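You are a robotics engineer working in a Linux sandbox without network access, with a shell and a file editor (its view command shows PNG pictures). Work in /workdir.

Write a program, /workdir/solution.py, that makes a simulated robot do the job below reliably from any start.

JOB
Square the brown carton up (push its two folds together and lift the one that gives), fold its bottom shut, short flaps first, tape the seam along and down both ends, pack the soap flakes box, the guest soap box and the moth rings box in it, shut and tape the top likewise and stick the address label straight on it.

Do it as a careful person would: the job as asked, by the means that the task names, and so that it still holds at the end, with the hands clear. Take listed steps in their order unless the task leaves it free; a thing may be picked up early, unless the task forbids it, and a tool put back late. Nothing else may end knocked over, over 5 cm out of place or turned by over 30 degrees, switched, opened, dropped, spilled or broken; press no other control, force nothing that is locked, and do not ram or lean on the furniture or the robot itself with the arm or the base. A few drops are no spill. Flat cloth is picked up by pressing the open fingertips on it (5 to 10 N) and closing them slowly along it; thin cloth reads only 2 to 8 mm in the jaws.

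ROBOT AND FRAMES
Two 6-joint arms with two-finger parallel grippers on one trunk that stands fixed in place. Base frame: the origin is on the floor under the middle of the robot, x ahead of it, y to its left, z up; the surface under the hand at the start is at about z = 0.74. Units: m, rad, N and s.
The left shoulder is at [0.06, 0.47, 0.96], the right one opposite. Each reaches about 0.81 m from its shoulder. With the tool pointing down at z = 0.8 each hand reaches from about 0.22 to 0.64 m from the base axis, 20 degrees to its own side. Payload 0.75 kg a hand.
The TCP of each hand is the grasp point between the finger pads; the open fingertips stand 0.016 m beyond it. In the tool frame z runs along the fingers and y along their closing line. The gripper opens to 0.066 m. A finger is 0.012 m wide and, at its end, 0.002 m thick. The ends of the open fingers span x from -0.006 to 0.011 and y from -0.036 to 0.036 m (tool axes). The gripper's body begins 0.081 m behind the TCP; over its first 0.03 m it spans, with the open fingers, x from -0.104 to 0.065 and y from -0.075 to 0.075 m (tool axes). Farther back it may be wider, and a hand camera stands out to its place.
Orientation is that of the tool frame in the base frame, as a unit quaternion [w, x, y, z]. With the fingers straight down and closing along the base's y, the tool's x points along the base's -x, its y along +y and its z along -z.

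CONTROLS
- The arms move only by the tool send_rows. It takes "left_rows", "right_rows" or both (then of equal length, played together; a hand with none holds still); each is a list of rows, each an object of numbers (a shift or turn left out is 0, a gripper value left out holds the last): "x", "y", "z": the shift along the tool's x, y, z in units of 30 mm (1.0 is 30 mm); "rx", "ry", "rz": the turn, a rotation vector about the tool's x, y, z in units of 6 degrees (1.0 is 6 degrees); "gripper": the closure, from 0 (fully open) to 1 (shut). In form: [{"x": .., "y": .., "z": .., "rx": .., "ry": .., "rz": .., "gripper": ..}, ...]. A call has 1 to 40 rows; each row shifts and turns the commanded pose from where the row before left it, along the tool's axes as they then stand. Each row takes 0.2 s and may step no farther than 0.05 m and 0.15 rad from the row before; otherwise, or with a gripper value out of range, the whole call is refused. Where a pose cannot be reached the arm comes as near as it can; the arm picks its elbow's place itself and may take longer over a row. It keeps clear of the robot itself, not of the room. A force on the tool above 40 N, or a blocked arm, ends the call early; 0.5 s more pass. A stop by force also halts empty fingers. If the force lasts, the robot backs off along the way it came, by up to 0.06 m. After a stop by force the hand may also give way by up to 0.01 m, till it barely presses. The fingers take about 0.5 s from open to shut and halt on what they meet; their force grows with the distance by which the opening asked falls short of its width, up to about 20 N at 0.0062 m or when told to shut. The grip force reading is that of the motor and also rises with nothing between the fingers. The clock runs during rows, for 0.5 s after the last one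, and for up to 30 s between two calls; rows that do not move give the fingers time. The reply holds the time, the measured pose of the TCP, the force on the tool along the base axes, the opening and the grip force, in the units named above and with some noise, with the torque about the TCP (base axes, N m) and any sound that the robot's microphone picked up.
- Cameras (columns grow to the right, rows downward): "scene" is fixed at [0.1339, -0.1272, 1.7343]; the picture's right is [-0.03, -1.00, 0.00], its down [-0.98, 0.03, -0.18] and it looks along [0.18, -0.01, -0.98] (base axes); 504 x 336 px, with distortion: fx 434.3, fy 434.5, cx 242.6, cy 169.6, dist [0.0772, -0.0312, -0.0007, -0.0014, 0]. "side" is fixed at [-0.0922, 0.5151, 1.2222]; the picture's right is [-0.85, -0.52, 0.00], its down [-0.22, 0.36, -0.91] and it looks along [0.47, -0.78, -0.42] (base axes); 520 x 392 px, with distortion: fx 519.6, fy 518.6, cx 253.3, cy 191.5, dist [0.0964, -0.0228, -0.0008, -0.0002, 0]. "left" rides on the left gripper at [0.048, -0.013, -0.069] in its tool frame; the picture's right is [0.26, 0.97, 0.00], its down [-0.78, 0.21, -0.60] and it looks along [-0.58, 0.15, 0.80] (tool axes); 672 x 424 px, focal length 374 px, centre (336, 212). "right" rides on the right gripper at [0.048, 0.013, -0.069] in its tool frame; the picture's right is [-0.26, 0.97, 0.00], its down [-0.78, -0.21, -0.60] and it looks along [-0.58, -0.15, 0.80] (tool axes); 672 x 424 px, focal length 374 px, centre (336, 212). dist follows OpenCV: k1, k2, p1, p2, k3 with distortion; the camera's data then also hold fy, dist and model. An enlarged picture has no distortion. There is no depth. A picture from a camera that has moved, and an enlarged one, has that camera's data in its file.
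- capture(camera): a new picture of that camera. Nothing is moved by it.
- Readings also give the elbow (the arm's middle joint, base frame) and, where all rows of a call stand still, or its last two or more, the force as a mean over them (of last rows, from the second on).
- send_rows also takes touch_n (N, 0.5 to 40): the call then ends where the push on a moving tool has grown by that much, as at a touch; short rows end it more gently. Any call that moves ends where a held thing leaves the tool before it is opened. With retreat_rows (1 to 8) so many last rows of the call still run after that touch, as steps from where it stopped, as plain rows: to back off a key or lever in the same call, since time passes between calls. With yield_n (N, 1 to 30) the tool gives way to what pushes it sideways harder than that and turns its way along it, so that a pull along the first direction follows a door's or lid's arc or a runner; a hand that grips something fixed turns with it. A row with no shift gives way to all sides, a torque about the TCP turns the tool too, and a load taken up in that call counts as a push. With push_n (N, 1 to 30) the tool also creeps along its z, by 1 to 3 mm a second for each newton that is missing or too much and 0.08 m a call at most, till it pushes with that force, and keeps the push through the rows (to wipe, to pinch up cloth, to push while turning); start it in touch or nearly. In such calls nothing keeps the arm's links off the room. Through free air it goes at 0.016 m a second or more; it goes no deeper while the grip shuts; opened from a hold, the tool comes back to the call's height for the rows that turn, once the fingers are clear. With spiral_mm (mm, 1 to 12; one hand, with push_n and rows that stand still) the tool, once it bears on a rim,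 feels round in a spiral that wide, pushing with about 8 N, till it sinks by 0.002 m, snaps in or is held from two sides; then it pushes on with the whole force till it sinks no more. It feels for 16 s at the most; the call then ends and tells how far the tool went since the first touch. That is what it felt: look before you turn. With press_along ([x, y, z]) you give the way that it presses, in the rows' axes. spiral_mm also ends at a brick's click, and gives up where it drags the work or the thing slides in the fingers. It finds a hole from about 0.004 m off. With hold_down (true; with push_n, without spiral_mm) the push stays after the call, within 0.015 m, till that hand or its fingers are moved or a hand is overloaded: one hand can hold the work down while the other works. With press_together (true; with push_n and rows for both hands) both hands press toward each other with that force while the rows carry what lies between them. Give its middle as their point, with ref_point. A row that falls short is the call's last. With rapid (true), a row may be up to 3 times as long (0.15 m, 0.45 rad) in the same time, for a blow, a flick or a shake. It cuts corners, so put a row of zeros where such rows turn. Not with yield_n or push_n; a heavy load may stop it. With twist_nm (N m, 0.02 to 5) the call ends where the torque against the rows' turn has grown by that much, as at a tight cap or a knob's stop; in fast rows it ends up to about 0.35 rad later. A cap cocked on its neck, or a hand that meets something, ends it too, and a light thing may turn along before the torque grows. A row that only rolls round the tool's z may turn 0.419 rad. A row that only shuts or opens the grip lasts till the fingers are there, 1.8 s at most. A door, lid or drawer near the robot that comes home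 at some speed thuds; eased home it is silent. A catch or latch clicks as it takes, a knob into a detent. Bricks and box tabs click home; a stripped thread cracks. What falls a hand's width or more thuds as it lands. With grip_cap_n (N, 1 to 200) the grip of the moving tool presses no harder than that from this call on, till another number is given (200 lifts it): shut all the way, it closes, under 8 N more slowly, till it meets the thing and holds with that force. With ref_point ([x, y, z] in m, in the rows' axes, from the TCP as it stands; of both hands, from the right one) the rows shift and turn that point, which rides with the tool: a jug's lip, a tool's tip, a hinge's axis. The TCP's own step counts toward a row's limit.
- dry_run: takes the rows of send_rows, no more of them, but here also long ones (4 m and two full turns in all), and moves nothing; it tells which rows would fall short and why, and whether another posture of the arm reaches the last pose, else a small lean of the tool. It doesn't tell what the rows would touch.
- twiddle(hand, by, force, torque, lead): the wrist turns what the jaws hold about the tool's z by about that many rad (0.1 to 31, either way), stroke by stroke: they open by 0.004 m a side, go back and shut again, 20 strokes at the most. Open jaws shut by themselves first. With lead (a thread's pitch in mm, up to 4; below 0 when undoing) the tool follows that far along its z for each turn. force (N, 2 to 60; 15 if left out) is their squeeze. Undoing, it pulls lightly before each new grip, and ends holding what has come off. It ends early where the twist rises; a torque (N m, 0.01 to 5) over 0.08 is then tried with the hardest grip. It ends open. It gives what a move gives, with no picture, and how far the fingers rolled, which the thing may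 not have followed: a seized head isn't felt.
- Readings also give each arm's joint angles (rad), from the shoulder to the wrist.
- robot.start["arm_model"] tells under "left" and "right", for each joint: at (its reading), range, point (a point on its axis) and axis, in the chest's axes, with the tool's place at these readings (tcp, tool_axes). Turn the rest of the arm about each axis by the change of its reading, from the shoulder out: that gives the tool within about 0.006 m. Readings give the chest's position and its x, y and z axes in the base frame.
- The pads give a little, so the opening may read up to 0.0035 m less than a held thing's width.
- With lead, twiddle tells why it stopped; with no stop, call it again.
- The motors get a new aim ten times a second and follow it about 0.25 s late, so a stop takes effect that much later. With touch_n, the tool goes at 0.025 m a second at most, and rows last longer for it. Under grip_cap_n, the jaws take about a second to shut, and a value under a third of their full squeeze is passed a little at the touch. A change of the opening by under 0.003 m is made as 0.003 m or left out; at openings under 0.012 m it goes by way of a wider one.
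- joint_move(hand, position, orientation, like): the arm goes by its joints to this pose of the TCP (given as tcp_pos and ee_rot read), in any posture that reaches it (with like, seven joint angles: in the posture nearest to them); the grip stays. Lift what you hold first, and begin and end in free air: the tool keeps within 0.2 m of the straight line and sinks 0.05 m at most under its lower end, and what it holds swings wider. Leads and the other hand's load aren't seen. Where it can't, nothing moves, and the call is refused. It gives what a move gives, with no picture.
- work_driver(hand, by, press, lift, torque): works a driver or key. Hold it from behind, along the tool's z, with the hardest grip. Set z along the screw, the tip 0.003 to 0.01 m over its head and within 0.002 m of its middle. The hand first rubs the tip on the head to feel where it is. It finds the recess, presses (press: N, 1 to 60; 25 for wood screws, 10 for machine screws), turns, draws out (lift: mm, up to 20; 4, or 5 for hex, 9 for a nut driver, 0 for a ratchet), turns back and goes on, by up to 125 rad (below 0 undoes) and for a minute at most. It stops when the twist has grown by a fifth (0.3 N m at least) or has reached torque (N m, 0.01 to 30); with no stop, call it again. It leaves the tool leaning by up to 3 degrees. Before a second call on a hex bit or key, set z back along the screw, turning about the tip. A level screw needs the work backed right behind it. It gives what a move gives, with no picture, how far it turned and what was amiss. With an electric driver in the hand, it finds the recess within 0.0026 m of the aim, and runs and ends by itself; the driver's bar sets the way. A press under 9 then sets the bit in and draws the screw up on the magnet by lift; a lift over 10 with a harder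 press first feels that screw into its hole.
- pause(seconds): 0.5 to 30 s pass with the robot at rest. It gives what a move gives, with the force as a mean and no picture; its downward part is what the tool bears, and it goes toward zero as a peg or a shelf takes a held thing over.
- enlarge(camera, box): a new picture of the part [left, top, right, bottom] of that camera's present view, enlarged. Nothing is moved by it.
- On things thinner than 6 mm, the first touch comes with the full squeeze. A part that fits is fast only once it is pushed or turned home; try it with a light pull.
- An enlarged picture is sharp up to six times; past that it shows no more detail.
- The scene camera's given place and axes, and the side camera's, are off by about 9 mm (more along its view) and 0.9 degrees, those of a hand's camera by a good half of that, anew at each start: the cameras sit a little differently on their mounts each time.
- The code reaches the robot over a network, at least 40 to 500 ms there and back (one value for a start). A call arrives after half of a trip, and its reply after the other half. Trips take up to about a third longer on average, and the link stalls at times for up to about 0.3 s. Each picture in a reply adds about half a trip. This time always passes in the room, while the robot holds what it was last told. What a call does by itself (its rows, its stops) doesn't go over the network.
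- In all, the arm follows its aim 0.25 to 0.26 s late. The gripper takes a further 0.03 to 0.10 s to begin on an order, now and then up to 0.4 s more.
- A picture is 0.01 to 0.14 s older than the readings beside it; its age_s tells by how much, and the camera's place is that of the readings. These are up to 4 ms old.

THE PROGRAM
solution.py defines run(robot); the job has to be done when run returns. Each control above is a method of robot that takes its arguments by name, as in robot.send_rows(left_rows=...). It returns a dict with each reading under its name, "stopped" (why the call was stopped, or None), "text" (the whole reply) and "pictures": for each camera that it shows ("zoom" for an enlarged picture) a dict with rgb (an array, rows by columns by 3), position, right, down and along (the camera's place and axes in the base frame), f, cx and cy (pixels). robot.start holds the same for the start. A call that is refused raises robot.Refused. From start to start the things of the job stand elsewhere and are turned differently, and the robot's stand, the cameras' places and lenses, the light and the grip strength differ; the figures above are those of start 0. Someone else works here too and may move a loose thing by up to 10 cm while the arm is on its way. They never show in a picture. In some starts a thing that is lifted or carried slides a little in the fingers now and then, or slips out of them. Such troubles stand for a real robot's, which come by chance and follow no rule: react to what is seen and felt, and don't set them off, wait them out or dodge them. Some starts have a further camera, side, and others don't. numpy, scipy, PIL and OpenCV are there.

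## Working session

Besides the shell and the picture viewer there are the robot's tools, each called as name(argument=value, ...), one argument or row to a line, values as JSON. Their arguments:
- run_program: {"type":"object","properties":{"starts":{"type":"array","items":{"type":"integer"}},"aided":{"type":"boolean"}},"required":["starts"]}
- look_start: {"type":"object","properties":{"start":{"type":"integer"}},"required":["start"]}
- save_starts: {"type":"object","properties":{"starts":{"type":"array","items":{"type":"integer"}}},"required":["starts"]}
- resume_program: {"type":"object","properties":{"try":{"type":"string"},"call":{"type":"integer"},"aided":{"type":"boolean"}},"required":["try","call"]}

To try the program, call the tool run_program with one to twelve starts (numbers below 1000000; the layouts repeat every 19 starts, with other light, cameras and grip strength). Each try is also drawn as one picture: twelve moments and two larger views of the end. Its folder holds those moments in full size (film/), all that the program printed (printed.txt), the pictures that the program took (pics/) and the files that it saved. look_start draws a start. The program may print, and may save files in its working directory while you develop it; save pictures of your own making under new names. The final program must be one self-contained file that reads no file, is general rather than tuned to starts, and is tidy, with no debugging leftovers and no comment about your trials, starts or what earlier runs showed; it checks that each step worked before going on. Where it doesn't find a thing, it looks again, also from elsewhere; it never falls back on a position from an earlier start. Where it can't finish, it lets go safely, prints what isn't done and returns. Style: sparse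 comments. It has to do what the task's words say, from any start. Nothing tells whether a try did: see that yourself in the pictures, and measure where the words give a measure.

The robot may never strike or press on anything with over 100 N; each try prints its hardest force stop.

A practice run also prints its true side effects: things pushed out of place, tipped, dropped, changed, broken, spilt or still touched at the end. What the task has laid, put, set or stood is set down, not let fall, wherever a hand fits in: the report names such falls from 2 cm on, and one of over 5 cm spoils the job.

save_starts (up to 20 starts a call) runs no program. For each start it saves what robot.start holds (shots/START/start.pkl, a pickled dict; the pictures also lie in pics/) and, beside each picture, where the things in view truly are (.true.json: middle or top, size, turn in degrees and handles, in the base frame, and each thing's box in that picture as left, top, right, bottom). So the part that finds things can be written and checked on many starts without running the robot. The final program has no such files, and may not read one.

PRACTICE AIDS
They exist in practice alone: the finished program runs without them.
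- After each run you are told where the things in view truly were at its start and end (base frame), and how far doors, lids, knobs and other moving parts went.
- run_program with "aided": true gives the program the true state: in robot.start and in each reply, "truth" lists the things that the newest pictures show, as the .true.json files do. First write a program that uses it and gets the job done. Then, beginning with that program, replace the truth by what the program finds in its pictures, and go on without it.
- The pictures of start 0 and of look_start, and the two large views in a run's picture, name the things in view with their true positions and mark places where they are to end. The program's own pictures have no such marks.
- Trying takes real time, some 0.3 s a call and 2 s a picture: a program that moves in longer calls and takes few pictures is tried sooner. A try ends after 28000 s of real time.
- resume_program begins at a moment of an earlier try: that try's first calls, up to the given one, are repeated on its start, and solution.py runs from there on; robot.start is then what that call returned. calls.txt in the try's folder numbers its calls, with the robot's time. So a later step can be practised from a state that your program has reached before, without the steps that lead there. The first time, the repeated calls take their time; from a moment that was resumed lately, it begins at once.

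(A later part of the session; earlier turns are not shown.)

```bash
cd /workdir; cat p/l_steps.py
```

```text
# ---------------------------------------------------------------- the job

TRIES = 6


class Job(Worker):
    carton = property(lambda self: self.things['carton'])
    gun = property(lambda self: self.things['tape gun'])

    def __init__(self, robot):
        super().__init__(robot)
        self.noted, self.bare, self.gun_place, self.turned, self.pinch = {}, [], None, None, None

    def attempt(self, step, *arguments):
        """Does a step. After trouble the hands back off, all is looked at anew, and the step goes on from how things are."""
        for self.tries in range(TRIES):
            try:
                if self.tries:
                    self.recover()
                return step(*arguments)
            except (Trouble, self.arms.robot.Refused) as trouble:
                print(f'Try {self.tries + 1} of {TRIES}: {trouble}.')
        raise Trouble('every try failed')

    def recover(self):
        self.back_off()
        if not self.things:
            return
        self.rest(*HANDS)
        c = self.carton
        for thing in [c] if self.pinch else self.things.values():
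            if thing is c and self.turned:
                self.seek(c, [*c.variants(), self.turned] + [self.turned.but(lying=True)] * bool(self.turned.legs))
            elif not (thing is self.gun and self.held or self.still_near(thing)):
                self.seek(thing, thing.variants())
        self.turned = None
        if self.bare or min(c.near, c.far) < 75:
            self.inspect()
        self.arrange()

    def inspect(self):
        """Finds how the carton's walls and flaps stand, from above and from both sides."""
        c = self.carton
        self.rest(*HANDS)
        views, cover = self.look(c), self.cover(c)
        self.watch(c)
        views += self.look(c)
        c.become(best_fit(c.variants(), views, cover).thing if c.lying else fit_flaps(c, views, cover))

    def give_up(self):
        for action in (self.back_off, lambda: self.held and self.lay_gun(), lambda: self.rest(*HANDS)):
            try:
                action()
            except (Trouble, self.arms.robot.Refused) as trouble:
                print(trouble)

    def prepare(self):
        self.things, leaflet, (self.room.near_edge, self.room.left_edge) = survey(*self.calibrate())
        del self.room.things['unseen']
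        self.room.put('leaflet', leaflet)

    def has_moved(self, thing):
        return thing.name not in self.noted or thing.distance(self.noted[thing.name]) > 0.015

    def label(self):
        feeder = self.things['label feeder']
        return Label(x=feeder.x, y=feeder.y, z=feeder.z, yaw=feeder.yaw)

    def arrange(self):
        """Plans the carton's places among the gun and the feeder, and stands the boxes aside, the easiest first."""
        room, neighbours = self.room, [self.gun_place or self.gun, self.things['label feeder']]
        if any(map(self.has_moved, neighbours)):
            self.update()
            room.put('tape gun', neighbours[0].bulk())
            for name in BOXES:
                room.put(name, NOTHING)
            self.plan = plan_places(room, self.carton, self.label())
            self.noted = {thing.name: thing.but() for thing in neighbours}
        pack = self.plan['top'].thing
        boxes = [box for name, box in self.things.items() if name in BOXES and not self.carton.holds(box)]

        def ease(box, hand='left'):
            return rate(room, Stroke(park_box, hand, box, box))
        while any(map(self.has_moved, boxes)):
            self.update()
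            box = max(filter(self.has_moved, boxes), key=ease)
            if ease(box) < min(ease(box, 'right') - 0.005, 0) and not self.held:
                spot = relay_spot(room, box)
                self.handle(Stroke(park_box, 'right', box, spot), spot)
                self.check(box)
            later = [Stroke(pack_box, 'left', other, pack) for other in boxes if not self.has_moved(other)]
            rate_all(room, later)
            busy = joined([swept(later), *(swept(self.plan[name].needs) for name in self.plan if name not in ('label', 'top tape'))])
            spot = parking_spot(room, box, pack, busy)
            self.handle(Stroke(park_box, 'left', box, spot), spot)
            self.check(box)
            self.noted[box.name] = box.but()

    def handle(self, stroke, target):
        arms, hand, box = self.arms, stroke.hand, stroke.things[0]
        self.ready(stroke)
        self.check(box)
        self.do('near', stroke)
        self.check(box)
        self.do('around', stroke, step=0.01)
        arms.grip(hand, 0, grip_cap_n=12)
        for phase, step in dict(lift=0.025, go=0.025, over=0.02, above=0.015, down=0.004).items():
            if not self.grips(hand, box.size[0]):
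                raise Trouble(f'the {box.name} is not in the hand')
            if not arms.move({hand: stroke[phase]}, step, 0.12) and self.grips(hand, box.size[0]):
                here, (lifted,), (gripped,) = arms.goal(hand), stroke['lift'], stroke['around']
                self.move({hand: [raised(here, lifted[0][2] - here[0][2]), lifted, raised(gripped, 0.015)]}, 0.015)
                self.do('around', stroke, step=0.004)
                raise Trouble(f'the {box.name} met something on its way')
        arms.grip(hand, box.size[0] + 0.008)
        self.perform(stroke, out=0.01, away=0.025)
        box.become(target)

    def bring(self, name, needs):
        """Moves the carton to its planned place, unless it has room enough where it is."""
        c, room, place = self.carton, self.room, self.plan[name]
        for enough in (0.009, 0.006, 0.003, 0, -0.004):
            self.update()
            if rate_all(room, needs(c)) >= min(enough, place.slack - 0.004):
                return
            target = c.but(x=place.thing.x, y=place.thing.y, yaw=place.thing.yaw)
            if c.lying and c.wall > 75 or enough < 0.009 and c.distance(target) < 0.005:
                return
            if c.lying:
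                way = needs_to_shift(room, slide, HANDS, c, target)
                direct = rate_all(room, way) if c.wall < 6 else -1
                if direct < 0.002:
                    wish = target.but(y=(c.y + target.y) / 2 if c.wall < 6 else target.y, yaw=c.yaw)
                    detour = best_place(room, wish, lambda via: needs_to_shift(room, slide, HANDS, via.but(wall=2), target.but(wall=2))
                                        + needs_to_shift(room, tow, ['right' if c.y < 0 else 'left'], c, via), 0)
                    way = detour.needs[-1:] if detour.slack > direct + 0.003 else way
            else:
                ways = [(0, (carry, HANDS))] + [(0.006, (drag, [hand])) for hand in HANDS if min(c.near, c.far) > 25]
                way = best_of(room, ways, lambda way: needs_to_shift(room, *way, c, target)).needs
            self.shift([need for need in way if isinstance(need, Stroke)])
        raise Trouble('the carton does not come to its place')

    def shift(self, strokes):
        """Carries out strokes that take the carton somewhere."""
        c, steps = self.carton, dict(near=0.022, down=0.004, press=0.004, clamp=0.005, lift=0.008, go=0.016, lower=0.004, free=0.008)
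        target = [thing for thing in strokes[0].things if isinstance(thing, Carton)][-1]
        self.ready(*strokes)
        self.check(c)
        self.turned = target if (target.lying, target.legs) != (c.lying, c.legs) else None
        for phase in list(strokes[0].phases())[1:]:
            self.do(phase, *strokes, step=steps.get(phase, 0.02), turn=0.105)
            if phase == 'down':
                self.clear_table(strokes)
            if phase == 'clamp' and strokes[0].make is carry:
                self.tighten(strokes)
        c.become(target)
        self.look(c)
        self.turned = None

    def clear_table(self, strokes):
        """Raises fingertips that bear on the table, where they would stick."""
        for stroke in strokes:
            push = self.arms.force(stroke.hand)[2]
            if push > 7:
                stroke.variant = dict(stroke.variant, ease=0.0001 * (push + 3))
                self.do('down', stroke)

    def tighten(self, strokes):
        for squeeze in (-0.0038, -0.0055, -0.007, -0.0085):
            if (self.arms.force('left') - self.arms.force('right'))[1] > 2 * 23:
                break
            for stroke in strokes:
                stroke.variant = dict(stroke.variant, squeeze=squeeze)
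            self.do('clamp', *strokes)

    def square(self):
        """Opens the flat carton and holds it square until a short flap is folded in."""
        arms, c = self.arms, self.carton
        if c.wall > 75 and c.left > 25:
            return
        via, end = self.plan['stand'].thing, self.plan['bottom'].thing
        self.bring('square', lambda c: needs_to_square(self.room, c) + needs_to_carry(c.but(wall=85, left=45), via, end, 90))
        left, right = both = Stroke(stop_fold, 'left', c), Stroke(lift_fold, 'right', c)
        self.ready(*both)
        self.check(c)
        self.do('near', *both)
        self.bear('down', left, sweep(-0.003, 0.009, 0.003), 5)
        self.do('down', right, step=0.004)
        c.x, c.y, _ = c.at(-0.006, 0, 0)
        self.do('squeeze', *both, step=0.005)
        for one, other in zip(left['open'], right['open']):
            arms.correct('right', c.ex)
            self.move({'left': [one], 'right': [other]}, 0.008)
        arms.relax()
        ease = 0
        for i in range(0, len(left['upright']), 2):
            self.move({'left': left['upright'][i:i + 2], 'right': [raised(pose, ease) for pose in right['upright'][i:i + 2]]}, 0.012)
            ease += 0.0005 * max(arms.force('right')[2] - 16, 0)
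            if arms.force('right') @ c.ex > 28:
                raise Trouble('the carton does not open')
        c.wall = 90
        self.do('away', left, step=0.015)
        self.check(c)
        stroke = Stroke(brace, 'left', c)
        self.ready(stroke, busy=['right'])
        self.perform(stroke, near=0.02, fold=0.009, away=0.02)
        self.perform(right, lift=0.008, away=0.02)
        c.become(c, wall=84, left=44)
        self.look(c)
        if c.wall < 75:
            raise Trouble('the carton does not stay square')

    def stand(self):
        if self.carton.lying:
            self.shift(clamping(self.carton, self.plan['stand'].thing, self.plan['bottom'].thing, 90))

    def shut(self, place):
        """Folds the short flaps, keeps them down, and folds the long ones over them."""
        c, self.bare = self.carton, ['right', 'left']
        if min(c.near, c.far) > 30 and min(c.left, c.right) > 70:
            return
        self.bring(place, lambda c: needs_to_shut(self.room, c))
        span = self.fold_shorts()
        self.fold_near_flap()
        hold = Stroke(hold_long, 'left', c)
        self.ready(hold, busy=['right'])
        self.check(c)
        self.perform(hold, near=0.012, fold=0.008)
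        c.near = 90
        self.do('away', span, step=0.012)
        push = Stroke(push_long, 'right', c)
        self.ready(push, busy=['left'])
        self.check(c)
        self.perform(push, near=0.02, fold=0.008)
        self.do('away', hold, push, step=0.012)
        c.become(c, near=50, far=45, left=87, right=87)
        self.inspect()
        if min(c.near, c.far) < 30 or min(c.left, c.right) < 70:
            raise Trouble('the flaps stand open')

    def fold_shorts(self):
        c = self.carton
        left, right = both = Stroke(hold_short, 'left', c), Stroke(span_shorts, 'right', c)
        self.ready(*both)
        self.check(c)
        self.do('near', *both)
        if c.left > 30:
            self.perform(left, half=0.008, fold=0.008)
            c.become(c, wall=88, left=90)
            self.check(c)
            both = [right]
        self.perform(*both, half=0.008, fold=0.008)
        c.become(c, wall=90, left=90, right=90)
        if c.legs:
            self.check(c)
        self.do('span', right, step=0.005, turn=0.05)
        self.do('away', left, step=0.012)
        return right

    def fold_near_flap(self):
        arms, c = self.arms, self.carton
        pinch = Stroke(pinch_long, 'left', c)
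        self.ready(pinch, busy=['right'])
        if fit_flaps(c, self.check(c), self.cover(c), ['left']).left < 70:
            raise Trouble('the left flap is not held down')
        self.perform(pinch, near=0.02, around=0.015)
        arms.grip('left', 0)
        self.do('fold', pinch, step=0.008, turn=0.14)
        if arms.opening('left') > 0.012:
            raise Trouble('the long flap jams on a short one')
        self.do('back', pinch, step=0.01, turn=0.14)
        arms.grip('left', 0.03)
        self.do('away', pinch)
        c.near = 36

    def tape(self, place):
        """Lays two strips that overlap in the middle of the seam, and each again if it is not seen afterwards."""
        c = self.carton
        if self.gun_place and not self.held:
            self.return_gun()
        while self.bare:
            if self.held:
                self.steady_gun()
                if self.held.z > 0.032 or rate_all(self.room, needs_to_tape(self.room, c)) < -0.004:
                    self.lay_gun()
            if not self.held:
                self.bring(place, lambda c: needs_to_tape(self.room, c))
                self.take_gun()
                self.steady_gun()
            self.tape_right() if self.bare[0] == 'right' else self.tape_left()
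            del self.bare[0]
        self.return_gun()
        self.watch(c)
        self.bare = bare_ends(c, self.look(c))
        if self.bare:
            raise Trouble(f'tape is missing on the {" and ".join(self.bare)}')

    def take_gun(self):
        arms, gun = self.arms, self.gun
        stroke = taking(gun)
        self.ready(stroke)
        self.check(gun)
        self.do('near', stroke)
        self.check(gun)
        self.gun_place = self.gun_place or gun.but()
        self.do('around', stroke, step=0.012)
        arms.grip('right', 0)
        self.held = HeldGun(z=0.016)
        arms.load['right'] = self.held.load()
        self.do('lift', stroke, step=0.025)
        self.do('hang', stroke, turn=0.08)

    def measure_gun(self):
        """Finds how the gun sits in the hand, which the scene camera sees while it leans."""
        arms, held = self.arms, self.held
        if not self.grips('right', GUN_HANDLE):
            raise Trouble('the tape gun is not in the hand')
        self.ready(Stroke(show_gun, 'right', self.carton, held))
        arms.pause()
        arms.load['right'], held.tool = NOTHING, arms.pose('right')
        views = self.views_of(held, 0.07)
        guesses = [held.but(x=0, z=z, swing=swing, give=-3) for z in sweep(0.016, 0.046, 0.01) for swing in sweep(-30, 30, 5)]
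        fits = [fit for guess in guesses if (fit := refine(guess, views, held.doubts)).share > 0.3]
        if fits:
            # The gun seldom slides, and only outward.
            seen = max(fits, key=lambda fit: fit.share - min(7 * abs(fit.thing.z - held.z), 0.1)).thing
            held.become(seen, give=0, z=max(seen.z, held.z - 0.001))
        arms.load['right'] = held.load()
        if not fits:
            raise Trouble('the tape gun is not to be seen in the hand')

    def steady_gun(self):
        self.measure_gun()
        if abs(self.held.swing) > 12:
            stroke = Stroke(align_gun, 'right', self.gun, self.held)
            self.ready(stroke)
            self.do('tilt', stroke, turn=0.08)
            self.held.swing = 0
            self.measure_gun()

    def lay_gun(self):
        arms = self.arms
        self.steady_gun()
        self.gun.become(self.gun_place, flipped=False, pitch=0)
        stroke = Stroke(lay_gun, 'right', self.gun, self.held.swing, self.held.z - 0.014)
        self.ready(stroke)
        self.perform(stroke, near=0.02, touch=0.004, lay=0.022)
        arms.grip('right', OPEN)
        arms.load['right'], self.held = NOTHING, None
        self.do('away', stroke)
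        self.look(self.gun)

    def fetch_gun(self):
        """Tows a fallen gun to where it can be taken."""
        gun, home, leaflet = self.gun, self.gun_place, self.room.things['leaflet'][0]
        # If it lies where the leaflet stood, it has pushed that back.
        while gaps(gun.bulk()[None], leaflet).min() < 0:
            leaflet[:, 0] += 0.01 * X
        for near in (0.15, 0.25, 0.35, 1, 1):
            self.update()
            if (gun.pitch or norm(gun.at() - home.at()) < near) and rate(self.room, taking(gun)) > -0.004:
                return
            stroke = towing(self.room, gun, home)
            self.ready(stroke)
            self.check(gun)
            self.do('near', stroke)
            if gun.pitch:
                self.do('around', stroke, step=0.012)
                self.arms.grip(stroke.hand, 0)
            else:
                self.bear('press', stroke, sweep(-0.003, 0.021, 0.003), 13)
            self.do('go', stroke, step=0.014)
            self.arms.grip(stroke.hand, OPEN)
            self.do('away', stroke)
            gun.become(stroke.things[1])
            if not self.still_near(gun):
                self.seek(gun, gun.variants())

    def return_gun(self):
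        for _ in range(3):
            if self.held:
                self.lay_gun()
            if self.gun.distance(self.gun_place) < 0.03 and not self.gun.flipped and abs(wrap(self.gun.yaw - self.gun_place.yaw)) < 18:
                self.gun_place = None
                return
            self.fetch_gun()
            self.take_gun()
        raise Trouble('the tape gun does not come back to its place')

    def tape_right(self):
        arms, c = self.arms, self.carton
        hold, roll = Stroke(hold_end, 'left', c), Stroke(tape_right, 'right', c, self.held)
        self.ready(hold)
        self.check(c)
        self.perform(hold, near=0.02, press=0.008)
        c.become(c.flaps(90, 89))
        self.check(c)
        self.ready(roll, busy=['left'])
        self.do('near', roll)
        free = arms.lag('right', self.held.roller())
        self.do('press', roll, step=0.004)
        # The less the carton holds the roller back, the deeper it has to press.
        roll.variant = dict(press=0.012 + np.clip(0.0135 - (arms.lag('right', self.held.roller()) - free)[2], 0, 0.006))
        self.perform(roll, top=0.009, edge=0.008)
        arms.heard, opening = '', arms.opening('right')
        for i, pose in enumerate(roll['land']):
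            stuck = 'rip' in arms.heard
            self.move({'right': [pose]}, 0.004)
            if stuck or arms.opening('right') > opening + 0.0006:
                break
        self.move({'right': [roll['wall'][-1 - i]]}, 0.006)
        self.do('away', roll, step=0.015)
        self.do('away', hold, step=0.015)
        c.become(best_fit([c, c.flaps(88, 50)], self.look(c), self.cover(c)).thing)
        if min(c.near, c.far) < 75:
            raise Trouble('the tape does not hold the flaps')

    def tape_left(self):
        c = self.carton
        hold, roll = Stroke(hold_edge, 'left', c), Stroke(tape_left, 'right', c, self.held, enough=0.004)
        self.ready(hold)
        self.check(c)
        self.perform(hold, near=0.02, press=0.005)
        self.ready(roll, busy=['left'])
        self.perform(roll, near=0.015, press=0.004, wall=0.006, edge=0.005, land=0.005, top=0.009, away=0.015)
        self.do('away', hold, step=0.012)
        self.look(c)

    def turn_over(self):
        via, end = self.plan['turn over'].thing, self.plan['top'].thing
        if self.carton.lying:
            self.shift(clamping(self.carton, self.plan['stand'].thing, end, 90))
        elif not self.carton.legs:
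            self.bring('turn over', lambda c: needs_to_carry(c, via, end, 180))
            self.shift(clamping(self.carton, via, end, 180))

    def spread(self):
        """Bends the top flaps outward, so that the hand fits in between them."""
        c = self.carton
        self.bring('top', lambda c: needs_to_pack(self.room, c))
        for make, rests in ((spread_short, dict(left=-26, right=-26)), (spread_long, dict(near=-22, far=-22))):
            if max(getattr(c, side) for side in rests) > -14:
                both = [Stroke(make, hand, c) for hand in HANDS]
                self.ready(*both)
                self.check(c)
                self.perform(*both, near=0.02, enter=0.012, bend=0.008, away=0.018)
                c.become(c, **rests)
                self.look(c)
        if max(getattr(c, side) for side in SIDES) > -14:
            raise Trouble('the top flaps do not stay open')

    def pack(self, name):
        box, c = self.things[name], self.carton
        if not c.holds(box):
            self.check(c)
            if rate(self.room, Stroke(pack_box, 'left', box, c)) < -0.002:
                self.bring('top', lambda c: [Stroke(pack_box, 'left', box, c)])
            self.handle(Stroke(pack_box, 'left', box, c), packed(box, c))
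            self.rest('left')
            self.check(box)
        del self.things[name], self.room.things[name]

    def peel_label(self):
        arms, c = self.arms, self.carton
        self.pinch, arms.load['left'] = None, NOTHING
        self.rest('left')
        self.look(self.things['label feeder'])
        label = self.label()
        self.bring('label', lambda c: needs_to_label(self.room, c, label))
        take = Stroke(take_label, 'left', label, c.but())
        self.ready(take)
        self.check(c)
        self.check(label)
        self.do('near', take)
        self.check(label)
        self.do('around', take, step=0.008)
        arms.grip('left', 0)
        self.pinch, arms.load['left'] = take, solid(0.055 * Z, (0.05, 0.002, 0.05))
        self.perform(take, peel=0.008, go=0.02)

    def lay_label(self):
        """Lays the label's far end on the carton, and sets it right while it still lies loose. Gives its place."""
        c, take, aim = self.carton, self.pinch, self.pinch.things[1]
        self.look(c)
        aim.become(c)
        spot, seen = label_spot(c), label_spot(c)
        for last in (False, False, True):
            self.move({'left': take['go'][-1:]})
            self.do('lay', take, step=0.008)
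            self.look(seen)
            if last or seen.distance(spot) < 0.01 and abs(seen.yaw - spot.yaw) < 2.5:
                return seen
            aim.yaw += spot.yaw - seen.yaw
            aim.x, aim.y = (spot.at() + rot(Z, spot.yaw - seen.yaw) @ (aim.at() - seen.at()))[:2]
            seen.become(spot)

    def find_label(self):
        self.watch(self.carton)
        self.look(self.carton)
        seen = label_spot(self.carton)
        self.look(seen)
        return seen

    def stick_label(self):
        arms = self.arms
        if not self.pinch or self.still_near(self.label()):
            self.peel_label()
        elif len(arms.load['left']):
            self.room.travel('left', self.pinch.path[-1])
        press = Stroke(press_label, 'right', self.carton, self.lay_label() if len(arms.load['left']) else self.find_label())
        self.ready(press, busy=['left'] * len(arms.load['left']))
        for i in range(4):
            self.perform(press, **{f'above {i}': 0.015, f'press {i}': 0.004})
            if len(arms.load['left']):
                arms.grip('left', 0.007)
                arms.load['left'] = NOTHING
                self.perform(self.pinch, out=0.005, away=0.02)
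            self.do(f'lift {i}', press, step=0.008)
        self.do('away', press)

    def check_label(self):
        c, seen = self.carton, self.find_label()
        if abs(seen.yaw - label_spot(c).yaw) > 6 or not all(c.holds(Thing(x=x, y=y)) for x, y, _ in corners(seen.solids())[0]):
            raise RuntimeError('it is not straight on the carton')

    def steps(self):
        return [('find the things', self.prepare), ('stand the boxes aside', self.arrange),
                ('square the carton up', self.square), ('stand it on its head', self.stand),
                ('fold the bottom shut', self.shut, 'bottom'), ('tape the bottom', self.tape, 'bottom tape'),
                ('turn the carton over', self.turn_over), ('spread the top flaps', self.spread),
                *((f'pack the {name}', self.pack, name) for name in BOXES),
                ('fold the top shut', self.shut, 'top'), ('tape the top', self.tape, 'top tape'),
                ('stick the label on', self.stick_label), ('check the label', self.check_label),
                ('take the hands away', self.rest, *HANDS)]
```

```bash
cd /workdir; cat p/k_job.py; cat p/c_arms.py
```

```text
# ---------------------------------------------------------------- looking and moving on purpose

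class Worker:
    """Keeps track of the things and carries out strokes."""

    def __init__(self, robot):
        self.arms = Arms(robot)
        self.room, self.eyes = Room(self.arms), Eyes(self.arms)
        self.things, self.held, self.tries = {}, None, 0

    def rest(self, *hands):
        """Takes hands high up beside their shoulders, out of the way."""
        self.update()
        for hand in hands:
            places = [vec(waist, -0.2, 1.35, 0, 1.9, waist) for waist in (-0.25, 0, 0.25)]
            self.room.travel(hand, max(places, key=lambda q: min(self.room.slack(hand, q[None], self.arms.tool_shape(hand)), 0.01)))

    def scan(self, hand, count):
        """Pictures of the table from well-spread postures."""
        random, goals, views = self.room.random, [], []
        while len(goals) < count:
            eye = random.uniform((0.15, -0.05, 1.0), (0.42, 0.4, 1.2)) * [1, -SIDE[hand], 1]
            target = vec(random.uniform(0.38, 0.6), 0.4 * eye[1] + random.uniform(-0.25, 0.1), 0.78)
            for q in postures(hand, [looking(hand, eye, target, rot(Z, random.uniform(0, 360)) @ X)])[:1]:
                if abs(q[0, 3]) < 2 and q[0, 4] > 0.3 and q[0, 1] > -0.35 and self.room.slack(hand, q, hand_shape(hand, OPEN)) > 0.02:
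                    goals.append(q[0])
        while goals:
            self.room.travel(hand, goals.pop(np.argmin(norm((goals - self.arms.aim[hand]) * LEVER))))
            self.arms.pause()
            views.append(self.eyes.take(hand))
        self.rest(hand)
        return views

    def calibrate(self):
        """Finds the errors of the joints and cameras; gives the calibrated views and the points seen in them."""
        arms, room, eyes = self.arms, self.room, self.eyes
        room.put('unseen', joined([block((0.17, -1, 0.7), (1, 1, 0.84)), block((0.5, -0.6, 0.7), (1, 0.3, 1.02))]), 0.03)
        if 'side' in eyes.fixed:
            room.put('side camera', solid(eyes.stated('side')[0], (0.02, 0.02, 0.02)), 0.015)
        self.rest(*HANDS)
        views = [view for name in eyes.fixed for view in eyes.quarters(name)]
        for count in (11, 6, 6):
            views += self.scan('right', count) + self.scan('left', count)
            fix, points, support = calibrate(views)
            if min(support['left'], support['right'], 8 * support['scene']) >= 500:
                break
        arms.pause()
        views += [eyes.take(hand) for hand in HANDS]
        eyes.fix = fix
        eyes.white = {name: table_tint([view for view in views if view.name == name]) for name in fix}
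        for hand in HANDS:
            arms.aim[hand] = arms.aim[hand] + fix[hand][6:] - arms.offset[hand]
            arms.offset[hand] = fix[hand][6:]
        for view in views:
            view.eye, view.axes = camera_pose(view.name, view.given, fix[view.name])
            view.white = eyes.white[view.name]
        return [view for view in views if view.name != 'side'], points

    def update(self):
        for name, thing in self.things.items():
            self.room.put(name, thing.bulk(), 0.015 if name in BOXES else 0.025)
        if self.held:
            self.room.put(self.held.name, NOTHING)

    def cover(self, thing):
        return joined(other.solids() for name, other in self.things.items()
                      if name != thing.name and not (self.held and name == self.held.name))

    def views_of(self, thing, border):
        """New pictures from all cameras that have a thing in sight."""
        self.arms.pause()
        points = corners(grown(thing.solids(), border)).reshape(-1, 3)
        views = [self.eyes.around('scene', points)]
        for hand in HANDS:
            eye, axes = camera_pose(hand, self.arms.read_joints(hand), self.eyes.fix[hand])
            local = (points - eye) @ axes
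            if ((np.abs(local[:, :2]) < local[:, 2:] * [0.85, 0.53]).all(1) & (local[:, 2] < 0.55)).mean() > 0.2:
                views.append(self.eyes.take(hand))
        return [view for view in views if view]

    def look(self, thing):
        """Fits a thing to new pictures, if need be to wider ones. Gives the pictures."""
        for border in (0.018, 0.13):
            views = self.views_of(thing, border)
            fit = locate(thing, views, self.cover(thing))
            if fit.share > 0.45:
                thing.become(fit.thing)
                self.update()
                return views
        raise Trouble(f'the {thing.name} is not to be seen')

    def check(self, thing):
        before = thing.but()
        views = self.look(thing)
        if thing.distance(before) > 0.025:
            raise Trouble(f'the {thing.name} has moved')
        return views

    def free_hands(self):
        return [hand for hand in HANDS if not len(self.arms.load[hand])]

    def watch(self, thing):
        self.update()
        for hand in self.free_hands():
            stroke = Stroke(watch, hand, thing)
            if rate(self.room, stroke) > 0:
                self.ready(stroke)

    def still_near(self, thing):
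        """Looks for a thing about its last place, from afar and then from close by."""
        for close in (False, True):
            if close:
                self.watch(thing)
            fit = locate(thing, self.views_of(thing, 0.1), self.cover(thing))
            if fit.share > 0.7:
                thing.become(fit.thing)
                return True

    def seek(self, thing, variants):
        """Looks for a thing all over the table, from more and more places."""
        views, cover = [], self.cover(thing)
        for spots in ((), (0.42, -0.5), (0.1, -0.2)):
            for y in spots:
                self.watch(thing.but(x=0.38, y=y))
                self.arms.pause()
                views += map(self.eyes.take, self.free_hands())
            self.rest(*HANDS)
            self.arms.pause()
            views += self.eyes.quarters('scene')
            guess, share, _ = find(variants, views, 45, cover)
            if share > 0.35:
                self.watch(guess)
                fit = best_fit([guess, *guess.variants()], self.views_of(guess, 0.03), cover)
                if fit.share > 0.55:
                    return thing.become(fit.thing)
        raise Trouble(f'the {thing.name} is lost')

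    def back_off(self):
        """Lets go of all but the tape gun, and draws the hands back along their fingers and upward."""
        arms = self.arms
        arms.relax()
        if self.held and not self.grips('right', GUN_HANDLE):
            self.held, arms.load['right'] = None, NOTHING
        self.update()
        for hand in reversed(HANDS):
            if arms.unsure[hand]:
                arms.swing(hand, arms.joints(hand))
            if hand in self.free_hands() and arms.opening(hand) > arms.width[hand] + 0.002:
                arms.grip(hand, min(arms.opening(hand) + 0.012, OPEN), grip_cap_n=200)
            pose, ways = arms.goal(hand), itertools.product((0.035, 0.018, 0), (0.06, 0.03))
            for back, up in ways if self.room.slack(hand, arms.aim[hand][None], arms.tool_shape(hand)) < 0.02 else ():
                track = [moved(pose, -back * pose[1][:, 2] + rise * Z) for rise in (0.003, up)]
                q = nearest_posture(hand, track, arms.aim[hand])
                if q is not None and joint_room(q - arms.offset[hand]) > -0.02:
                    self.move({hand: track}, 0.008)
                    break

    def grips(self, hand, width):
        return abs(self.arms.opening(hand) + 0.001 - width) < 0.007

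    def ready(self, *strokes, busy=()):
        """Brings hands to the starts of their strokes, and an idle hand out of their way."""
        arms, room = self.arms, self.room
        self.update()
        for stroke in strokes:
            if rate(room, stroke) < max(-0.009 - 0.005 * self.tries, -0.02):
                raise Trouble(f'no room for the {stroke.hand} hand to work')
        waiting = [hand for hand in HANDS if hand not in busy]
        for stroke in strokes:
            hand, other = stroke.hand, OTHER[stroke.hand]
            waiting.remove(hand)
            path = stroke.path if len(strokes) == 1 else stroke.path[:1]
            if other in waiting and gaps(arm_shape(hand, thinned(path), stroke.tool()), arms.shape(other)).min() < 0.045:
                self.rest(other)
            if not len(arms.load[hand]) and arms.width[hand] != stroke.make.width:
                arms.grip(hand, stroke.make.width, grip_cap_n=200)
            room.travel(hand, stroke.path[0])

    def perform(self, *strokes, **steps):
        """Carries out the named phases, each in steps of the given length."""
        for phase, step in steps.items():
            self.do(phase, *strokes, step=step)

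    def bear(self, phase, stroke, depths, push):
        """Goes deeper and deeper in a phase until the hand bears on what is below it."""
        free = self.arms.force(stroke.hand)[2]
        for depth in depths:
            stroke.variant = dict(stroke.variant, depth=depth)
            self.do(phase, stroke, step=0.004)
            if self.arms.force(stroke.hand)[2] > free + push:
                return

    def do(self, phase, *strokes, step=0.02, turn=0.12):
        self.move({stroke.hand: stroke[phase] for stroke in strokes}, step, turn)

    def move(self, tracks, step=0.02, turn=0.12):
        if not self.arms.move(tracks, step, turn):
            raise Trouble('a hand was stopped')


# ---------------------------------------------------------------- moving the arms

STICTION = vec(3.4, 15, 7.5, 4, 5, 4) * 1e-3
NOTHING = joined([])


def sag(q):
    return vec(0, -0.012 - 0.057 * (0.06 * math.cos(q[1]) + 0.3 * math.sin(q[1])), -0.006, 0, 0, 0)


def eased(path):
    """Slows the end of a joint path so that the arm does not overshoot."""
    return np.vstack([path[:-1], path[-2] + np.outer([0.62, 0.88, 1], path[-1] - path[-2])])


class Arms:
    """Drives the arms in true joint angles, which are the read ones plus a calibrated offset."""

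    def __init__(self, robot):
        self.robot, self.last = robot, robot.start
        self.offset = {hand: np.zeros(6) for hand in HANDS}
        self.width = {hand: self.last[hand + '_width'] for hand in HANDS}
        self.load = {hand: NOTHING for hand in HANDS}
        self.sent, self.aim, self.drag, self.bias, self.unsure = {}, {}, {}, {}, {}
        self.heard = ''
        for hand in HANDS:
            self.resync(hand)

    def call(self, name, **arguments):
        self.last = getattr(self.robot, name)(**arguments)
        self.heard += ''.join(line for line in self.last['text'].splitlines() if line.startswith('heard'))
        if self.last['stopped']:
            # A stop resets the commanded poses of both hands.
            for hand in HANDS:
                self.resync(hand)
            return False
        return True

    def pause(self):
        return self.call('pause', seconds=0.5)

    def read_pose(self, hand):
        w, x, y, z = self.last[hand + '_ee_rot']
        return np.array(self.last[hand + '_tcp_pos']), Rotation.from_quat([x, y, z, w]).as_matrix()

    def read_joints(self, hand):
        coarse = np.delete(self.last[hand + '_joint angles'], 2)
        fine = nearest_posture(hand, [self.read_pose(hand)], coarse)
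        return fine[0] if fine is not None and np.abs(fine[0] - coarse).max() < 0.012 else coarse

    def joints(self, hand):
        return self.read_joints(hand) + self.offset[hand]

    def pose(self, hand):
        return forward(hand, self.joints(hand))

    def goal(self, hand):
        return forward(hand, self.aim[hand])

    def lag(self, hand, point):
        """How far a point that rides with the tool is from where it is aimed."""
        (p, R), (P, Q) = self.pose(hand), self.goal(hand)
        return p - P + (R - Q) @ point

    def opening(self, hand):
        return self.last[hand + '_width']

    def force(self, hand):
        return np.array(self.last[hand + '_wrist_force'])

    def tool_shape(self, hand, width=None):
        return joined([hand_shape(hand, max(self.width[hand], self.opening(hand)) if width is None else width),
                       self.load[hand]])

    def shape(self, hand):
        return arm_shape(hand, self.joints(hand), self.tool_shape(hand))

    def resync(self, hand):
        self.sent[hand], self.aim[hand] = self.read_pose(hand), self.joints(hand)
        self.drag[hand], self.bias[hand], self.unsure[hand] = np.zeros(6), np.zeros(6), True

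    def command(self, hand, q):
        """The pose to ask for so that the joints come to rest at q, despite weight and friction."""
        self.drag[hand] = np.clip(self.drag[hand] + (q - self.aim[hand]) / 0.003, -1, 1)
        self.aim[hand] = q
        return q - self.offset[hand] + sag(q) + STICTION * self.drag[hand] + self.bias[hand]

    def swing(self, hand, q):
        """One move by the joints; it also fixes what the commanded pose is."""
        asked = self.command(hand, q)
        self.sent[hand], self.unsure[hand] = forward(hand, asked), False
        x, y, z, w = Rotation.from_matrix(self.sent[hand][1]).as_quat().tolist()
        try:
            return self.call('joint_move', hand=hand, position=self.sent[hand][0].tolist(), orientation=[w, x, y, z],
                             like=np.insert(asked, 2, 0).tolist())
        except self.robot.Refused:
            self.resync(hand)
            return False

    def follow(self, paths, widths=(), **options):
        """Plays joint paths of equal length, a row for each entry. False if the robot stopped early."""
        self.width.update(widths)
        rows = {hand: [] for hand in paths}
        for entry in zip(*paths.values()):
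            poses = {hand: forward(hand, self.command(hand, q)) for hand, q in zip(paths, entry)}
            n = max(steps_between(self.sent[hand], poses[hand], 0.049, 0.147) for hand in paths)
            for hand in paths:
                for p, R in blend(self.sent[hand], poses[hand], np.arange(1, n + 1) / n):
                    p0, R0 = self.sent[hand]
                    values = [*(p - p0) @ R0 / 0.03, *np.degrees(turn_of(R0.T @ R)) / 6]
                    row = dict(zip(('x', 'y', 'z', 'rx', 'ry', 'rz'), map(float, values)))
                    if hand in widths:
                        row['gripper'] = float(np.clip(1 - widths[hand] / OPEN, 0, 1))
                    rows[hand].append(row)
                    self.sent[hand] = p0 + R0 @ vec(*values[:3]) * 0.03, R0 @ turned(np.radians(values[3:]) * 6)
        return self.play(rows, **options)

    def play(self, rows, **options):
        """A row that falls short ends its call; if it does so by little, the other rows still follow."""
        done, missed = 0, 0.0
        while done < max(map(len, rows.values())):
            if not self.call('send_rows', **{hand + '_rows': part[done:done + 40] for hand, part in rows.items()}, **options):
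                return False
            short = re.search(r': row (\d+) .*short by ([\d.]+) m and ([\d.]+) rad', self.last['text'])
            if 'out of reach' in self.last['text']:
                missed += float(short[2]) + 0.07 * float(short[3]) if short else 1
                self.unsure.update(dict.fromkeys(rows, True))
            if missed > 0.02:
                for hand in rows:
                    self.resync(hand)
                return False
            done += int(short[1]) if short else 40
        return True

    def grip(self, hand, width, **options):
        return self.follow({hand: [self.aim[hand]]}, {hand: width}, **options)

    def trace(self, tracks, step, turn=0.12):
        """Joint paths from the present aim through pose lists."""
        n = max(map(len, tracks.values()))
        dense = fill({hand: [self.goal(hand), *track, *track[-1:] * (n - len(track))]
                      for hand, track in tracks.items()}, step, turn)
        paths = {hand: nearest_posture(hand, poses, self.aim[hand]) for hand, poses in dense.items()}
        for hand, q in paths.items():
            if q is None or joint_room(q[1:] - self.offset[hand]) < -0.03:
                raise Trouble(f'the {hand} hand cannot reach where it has to go')
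        return paths

    def move(self, tracks, step, turn):
        return self.follow({hand: eased(q)[1:] for hand, q in self.trace(tracks, step, turn).items()})

    def relax(self):
        self.bias = {hand: np.zeros(6) for hand in HANDS}

    def correct(self, hand, free):
        """Leans the command against a load, so that the fingertips keep their aim across a direction."""
        error = -self.lag(hand, 0.016 * Z)
        twist = np.r_[error - free * (error @ free), turn_of(self.goal(hand)[1] @ self.pose(hand)[1].T)]
        self.bias[hand] = self.bias[hand] + 0.8 * np.linalg.lstsq(jacobian(hand, self.joints(hand)), twist, 1e-2)[0]


class Room:
    """Known obstacles, and collision-free joint paths among them."""

    def __init__(self, arms):
        self.arms = arms
        self.things = {'table': (block((-0.2, -2, 0.5), (2, 2, TABLE)), 0.02), 'platform': (PLATFORM, 0.025),
                       'behind': (block((-0.6, -0.3, 0.8), (0.0, 0.3, 2)), 0.02)}
        self.random = np.random.default_rng(0)

    def put(self, name, solids, margin=0.025):
        self.things[name] = solids, margin

    def obstacles(self, without=()):
        kept = [thing for name, thing in self.things.items() if name not in without]
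        return joined(solids for solids, _ in kept), np.concatenate([[m] * len(solids) for solids, m in kept])

    def clearance(self, hand, q, tool_shape, obstacles):
        """Gaps between an arm's parts, but the upper arm, and obstacles along a joint path."""
        shape = arm_shape(hand, q, tool_shape)
        own = gaps(shape[:, ARM_PARTS + 1:], np.concatenate([shape[:, :3], np.broadcast_to(self.base(hand), (len(q), 1, 5, 3))], 1))
        return gaps(shape[:, 1:], obstacles), own.min((1, 2))

    @staticmethod
    def base(hand):
        return solid(SHOULDER[hand] - 0.04 * Z, (0.075, 0.075, 0.1))

    def route(self, hand, goal):
        """Corner points of a path from the present aim to a goal, by a two-way random tree."""
        arms, start = self.arms, self.arms.aim[hand]
        tool, other = arms.tool_shape(hand), arms.shape(OTHER[hand])
        solids, margins = self.obstacles()
        solids, margins = joined([solids, other]), np.r_[np.maximum(margins, 0.022), [0.04] * len(other)]
        at_ends, own_at_ends = self.clearance(hand, np.array([start, goal]), tool, solids)
        low, high = LOW + arms.offset[hand] + 0.06, HIGH + arms.offset[hand] - 0.06

        def length(a, b):
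            return norm((a - b) * LEVER)

        def free_share(a, b):
            q = np.linspace(a, b, 2 + int(length(a, b) / 0.015))
            for first in range(1, len(q), 12):
                part = q[first:first + 12]
                gap, own = self.clearance(hand, part, tool, solids)
                need = margins
                for end, there in zip((start, goal), at_ends):
                    need = np.minimum(need, there - 0.003 + 0.1 * length(part, end)[:, None, None])
                blocked = (gap < need).any((1, 2)) | (own < min(0.01, own_at_ends.min() - 0.003))
                if blocked.any():
                    return (first + blocked.argmax() - 1) / (len(q) - 1)
            return 1

        def free(a, b):
            return free_share(a, b) == 1

        def grow(tree, target):
            nearest = min(tree, key=lambda path: length(path[-1], target))
            share = free_share(nearest[-1], target)
            if share > 0:
                tree.append(nearest + [target if share == 1 else nearest[-1] + (target - nearest[-1]) * share * 0.7])
                return tree[-1]

        trees, path = ([[start]], [[goal]]), [start, goal] if free(start, goal) else None
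        for i in range(1500):
            if path:
                break
            tree, spread = trees[i % 2], self.random.uniform(0.03, 0.15 + 0.0003 * i)
            centre = start + (goal - start) * self.random.uniform() if i % 4 < 2 else tree[self.random.integers(len(tree))][-1]
            sample = centre + self.random.normal(0, spread, 6) / np.maximum(LEVER, 0.3)
            one = grow(tree, np.clip(sample, low, high))
            two = one and grow(trees[1 - i % 2], one[-1])
            if two and length(one[-1], two[-1]) < 1e-9:
                path = (one + two[-2::-1])[::1 - 2 * (i % 2)]
        if not path:
            raise Trouble(f'no free way for the {hand} hand')
        for _ in range(25 if len(path) > 2 else 0):
            i, j = np.sort(self.random.integers(len(path) - 1, size=2))
            a, b = (path[k] + (path[k + 1] - path[k]) * self.random.uniform() for k in (i, j))
            if i < j and free(a, b):
                path[i + 1:j + 1] = [a, b]
        for i in range(len(path) - 2, 0, -1):
            if free(path[i - 1], path[i + 1]):
                del path[i]
        return path

    def travel(self, hand, goal):
        """Moves a hand through free air; the wrist's singularity is crossed by a joint move."""
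        arms = self.arms
        arms.bias[hand] = np.zeros(6)
        if arms.unsure[hand]:
            arms.swing(hand, arms.joints(hand))
        corners_, path = self.route(hand, goal), [arms.aim[hand]]
        for a, b in zip(corners_, corners_[1:]):
            n = max(norm((a - b) * LEVER) / 0.05, np.abs(a - b).max() / 0.13)
            path += list(eased(np.linspace(a, b, 2 + int(n)))[1:])
        path = np.array(path)
        singular = np.abs(path[:, 4] - arms.offset[hand][4]) < 0.15
        awkward = singular[1:] | singular[:-1]
        for by_joints, group in itertools.groupby(range(1, len(path)), key=lambda i: awkward[i - 1]):
            part = path[list(group)]
            stops = part[::-8][::-1]
            if not (all(arms.swing(hand, q) for q in stops) if by_joints else arms.follow({hand: part})):
                raise Trouble(f'the {hand} hand was stopped on its way')
        if np.abs(arms.joints(hand) - goal).max() > 0.1 and not arms.swing(hand, goal):
            raise Trouble(f'the {hand} hand did not arrive')

    def slack(self, hand, q, tool, without=()):
        """How much room a joint path has to spare, in metres: to obstacles and, scaled, to joint limits."""
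        solids, margins = self.obstacles((*without, 'table', 'platform'))
        read = q - self.arms.offset[hand]
        gap, own = self.clearance(hand, q, tool, solids)
        platform = gaps(arm_shape(hand, read, tool[:BODY_PARTS + FINGER_PARTS])[:, 2:], PLATFORM).min()
        table = corners(arm_shape(hand, q, tool[:BODY_PARTS]))[..., 2].min() - TABLE
        return min((gap - margins + 0.015).min(), own.min(), 1.5 * (platform - 0.0055), table, spare_reach(read))

    def spare(self, solids, without=()):
        others, margins = self.obstacles((*without, 'table'))
        return (gaps(solids[None], others) - margins + 0.015).min()
```

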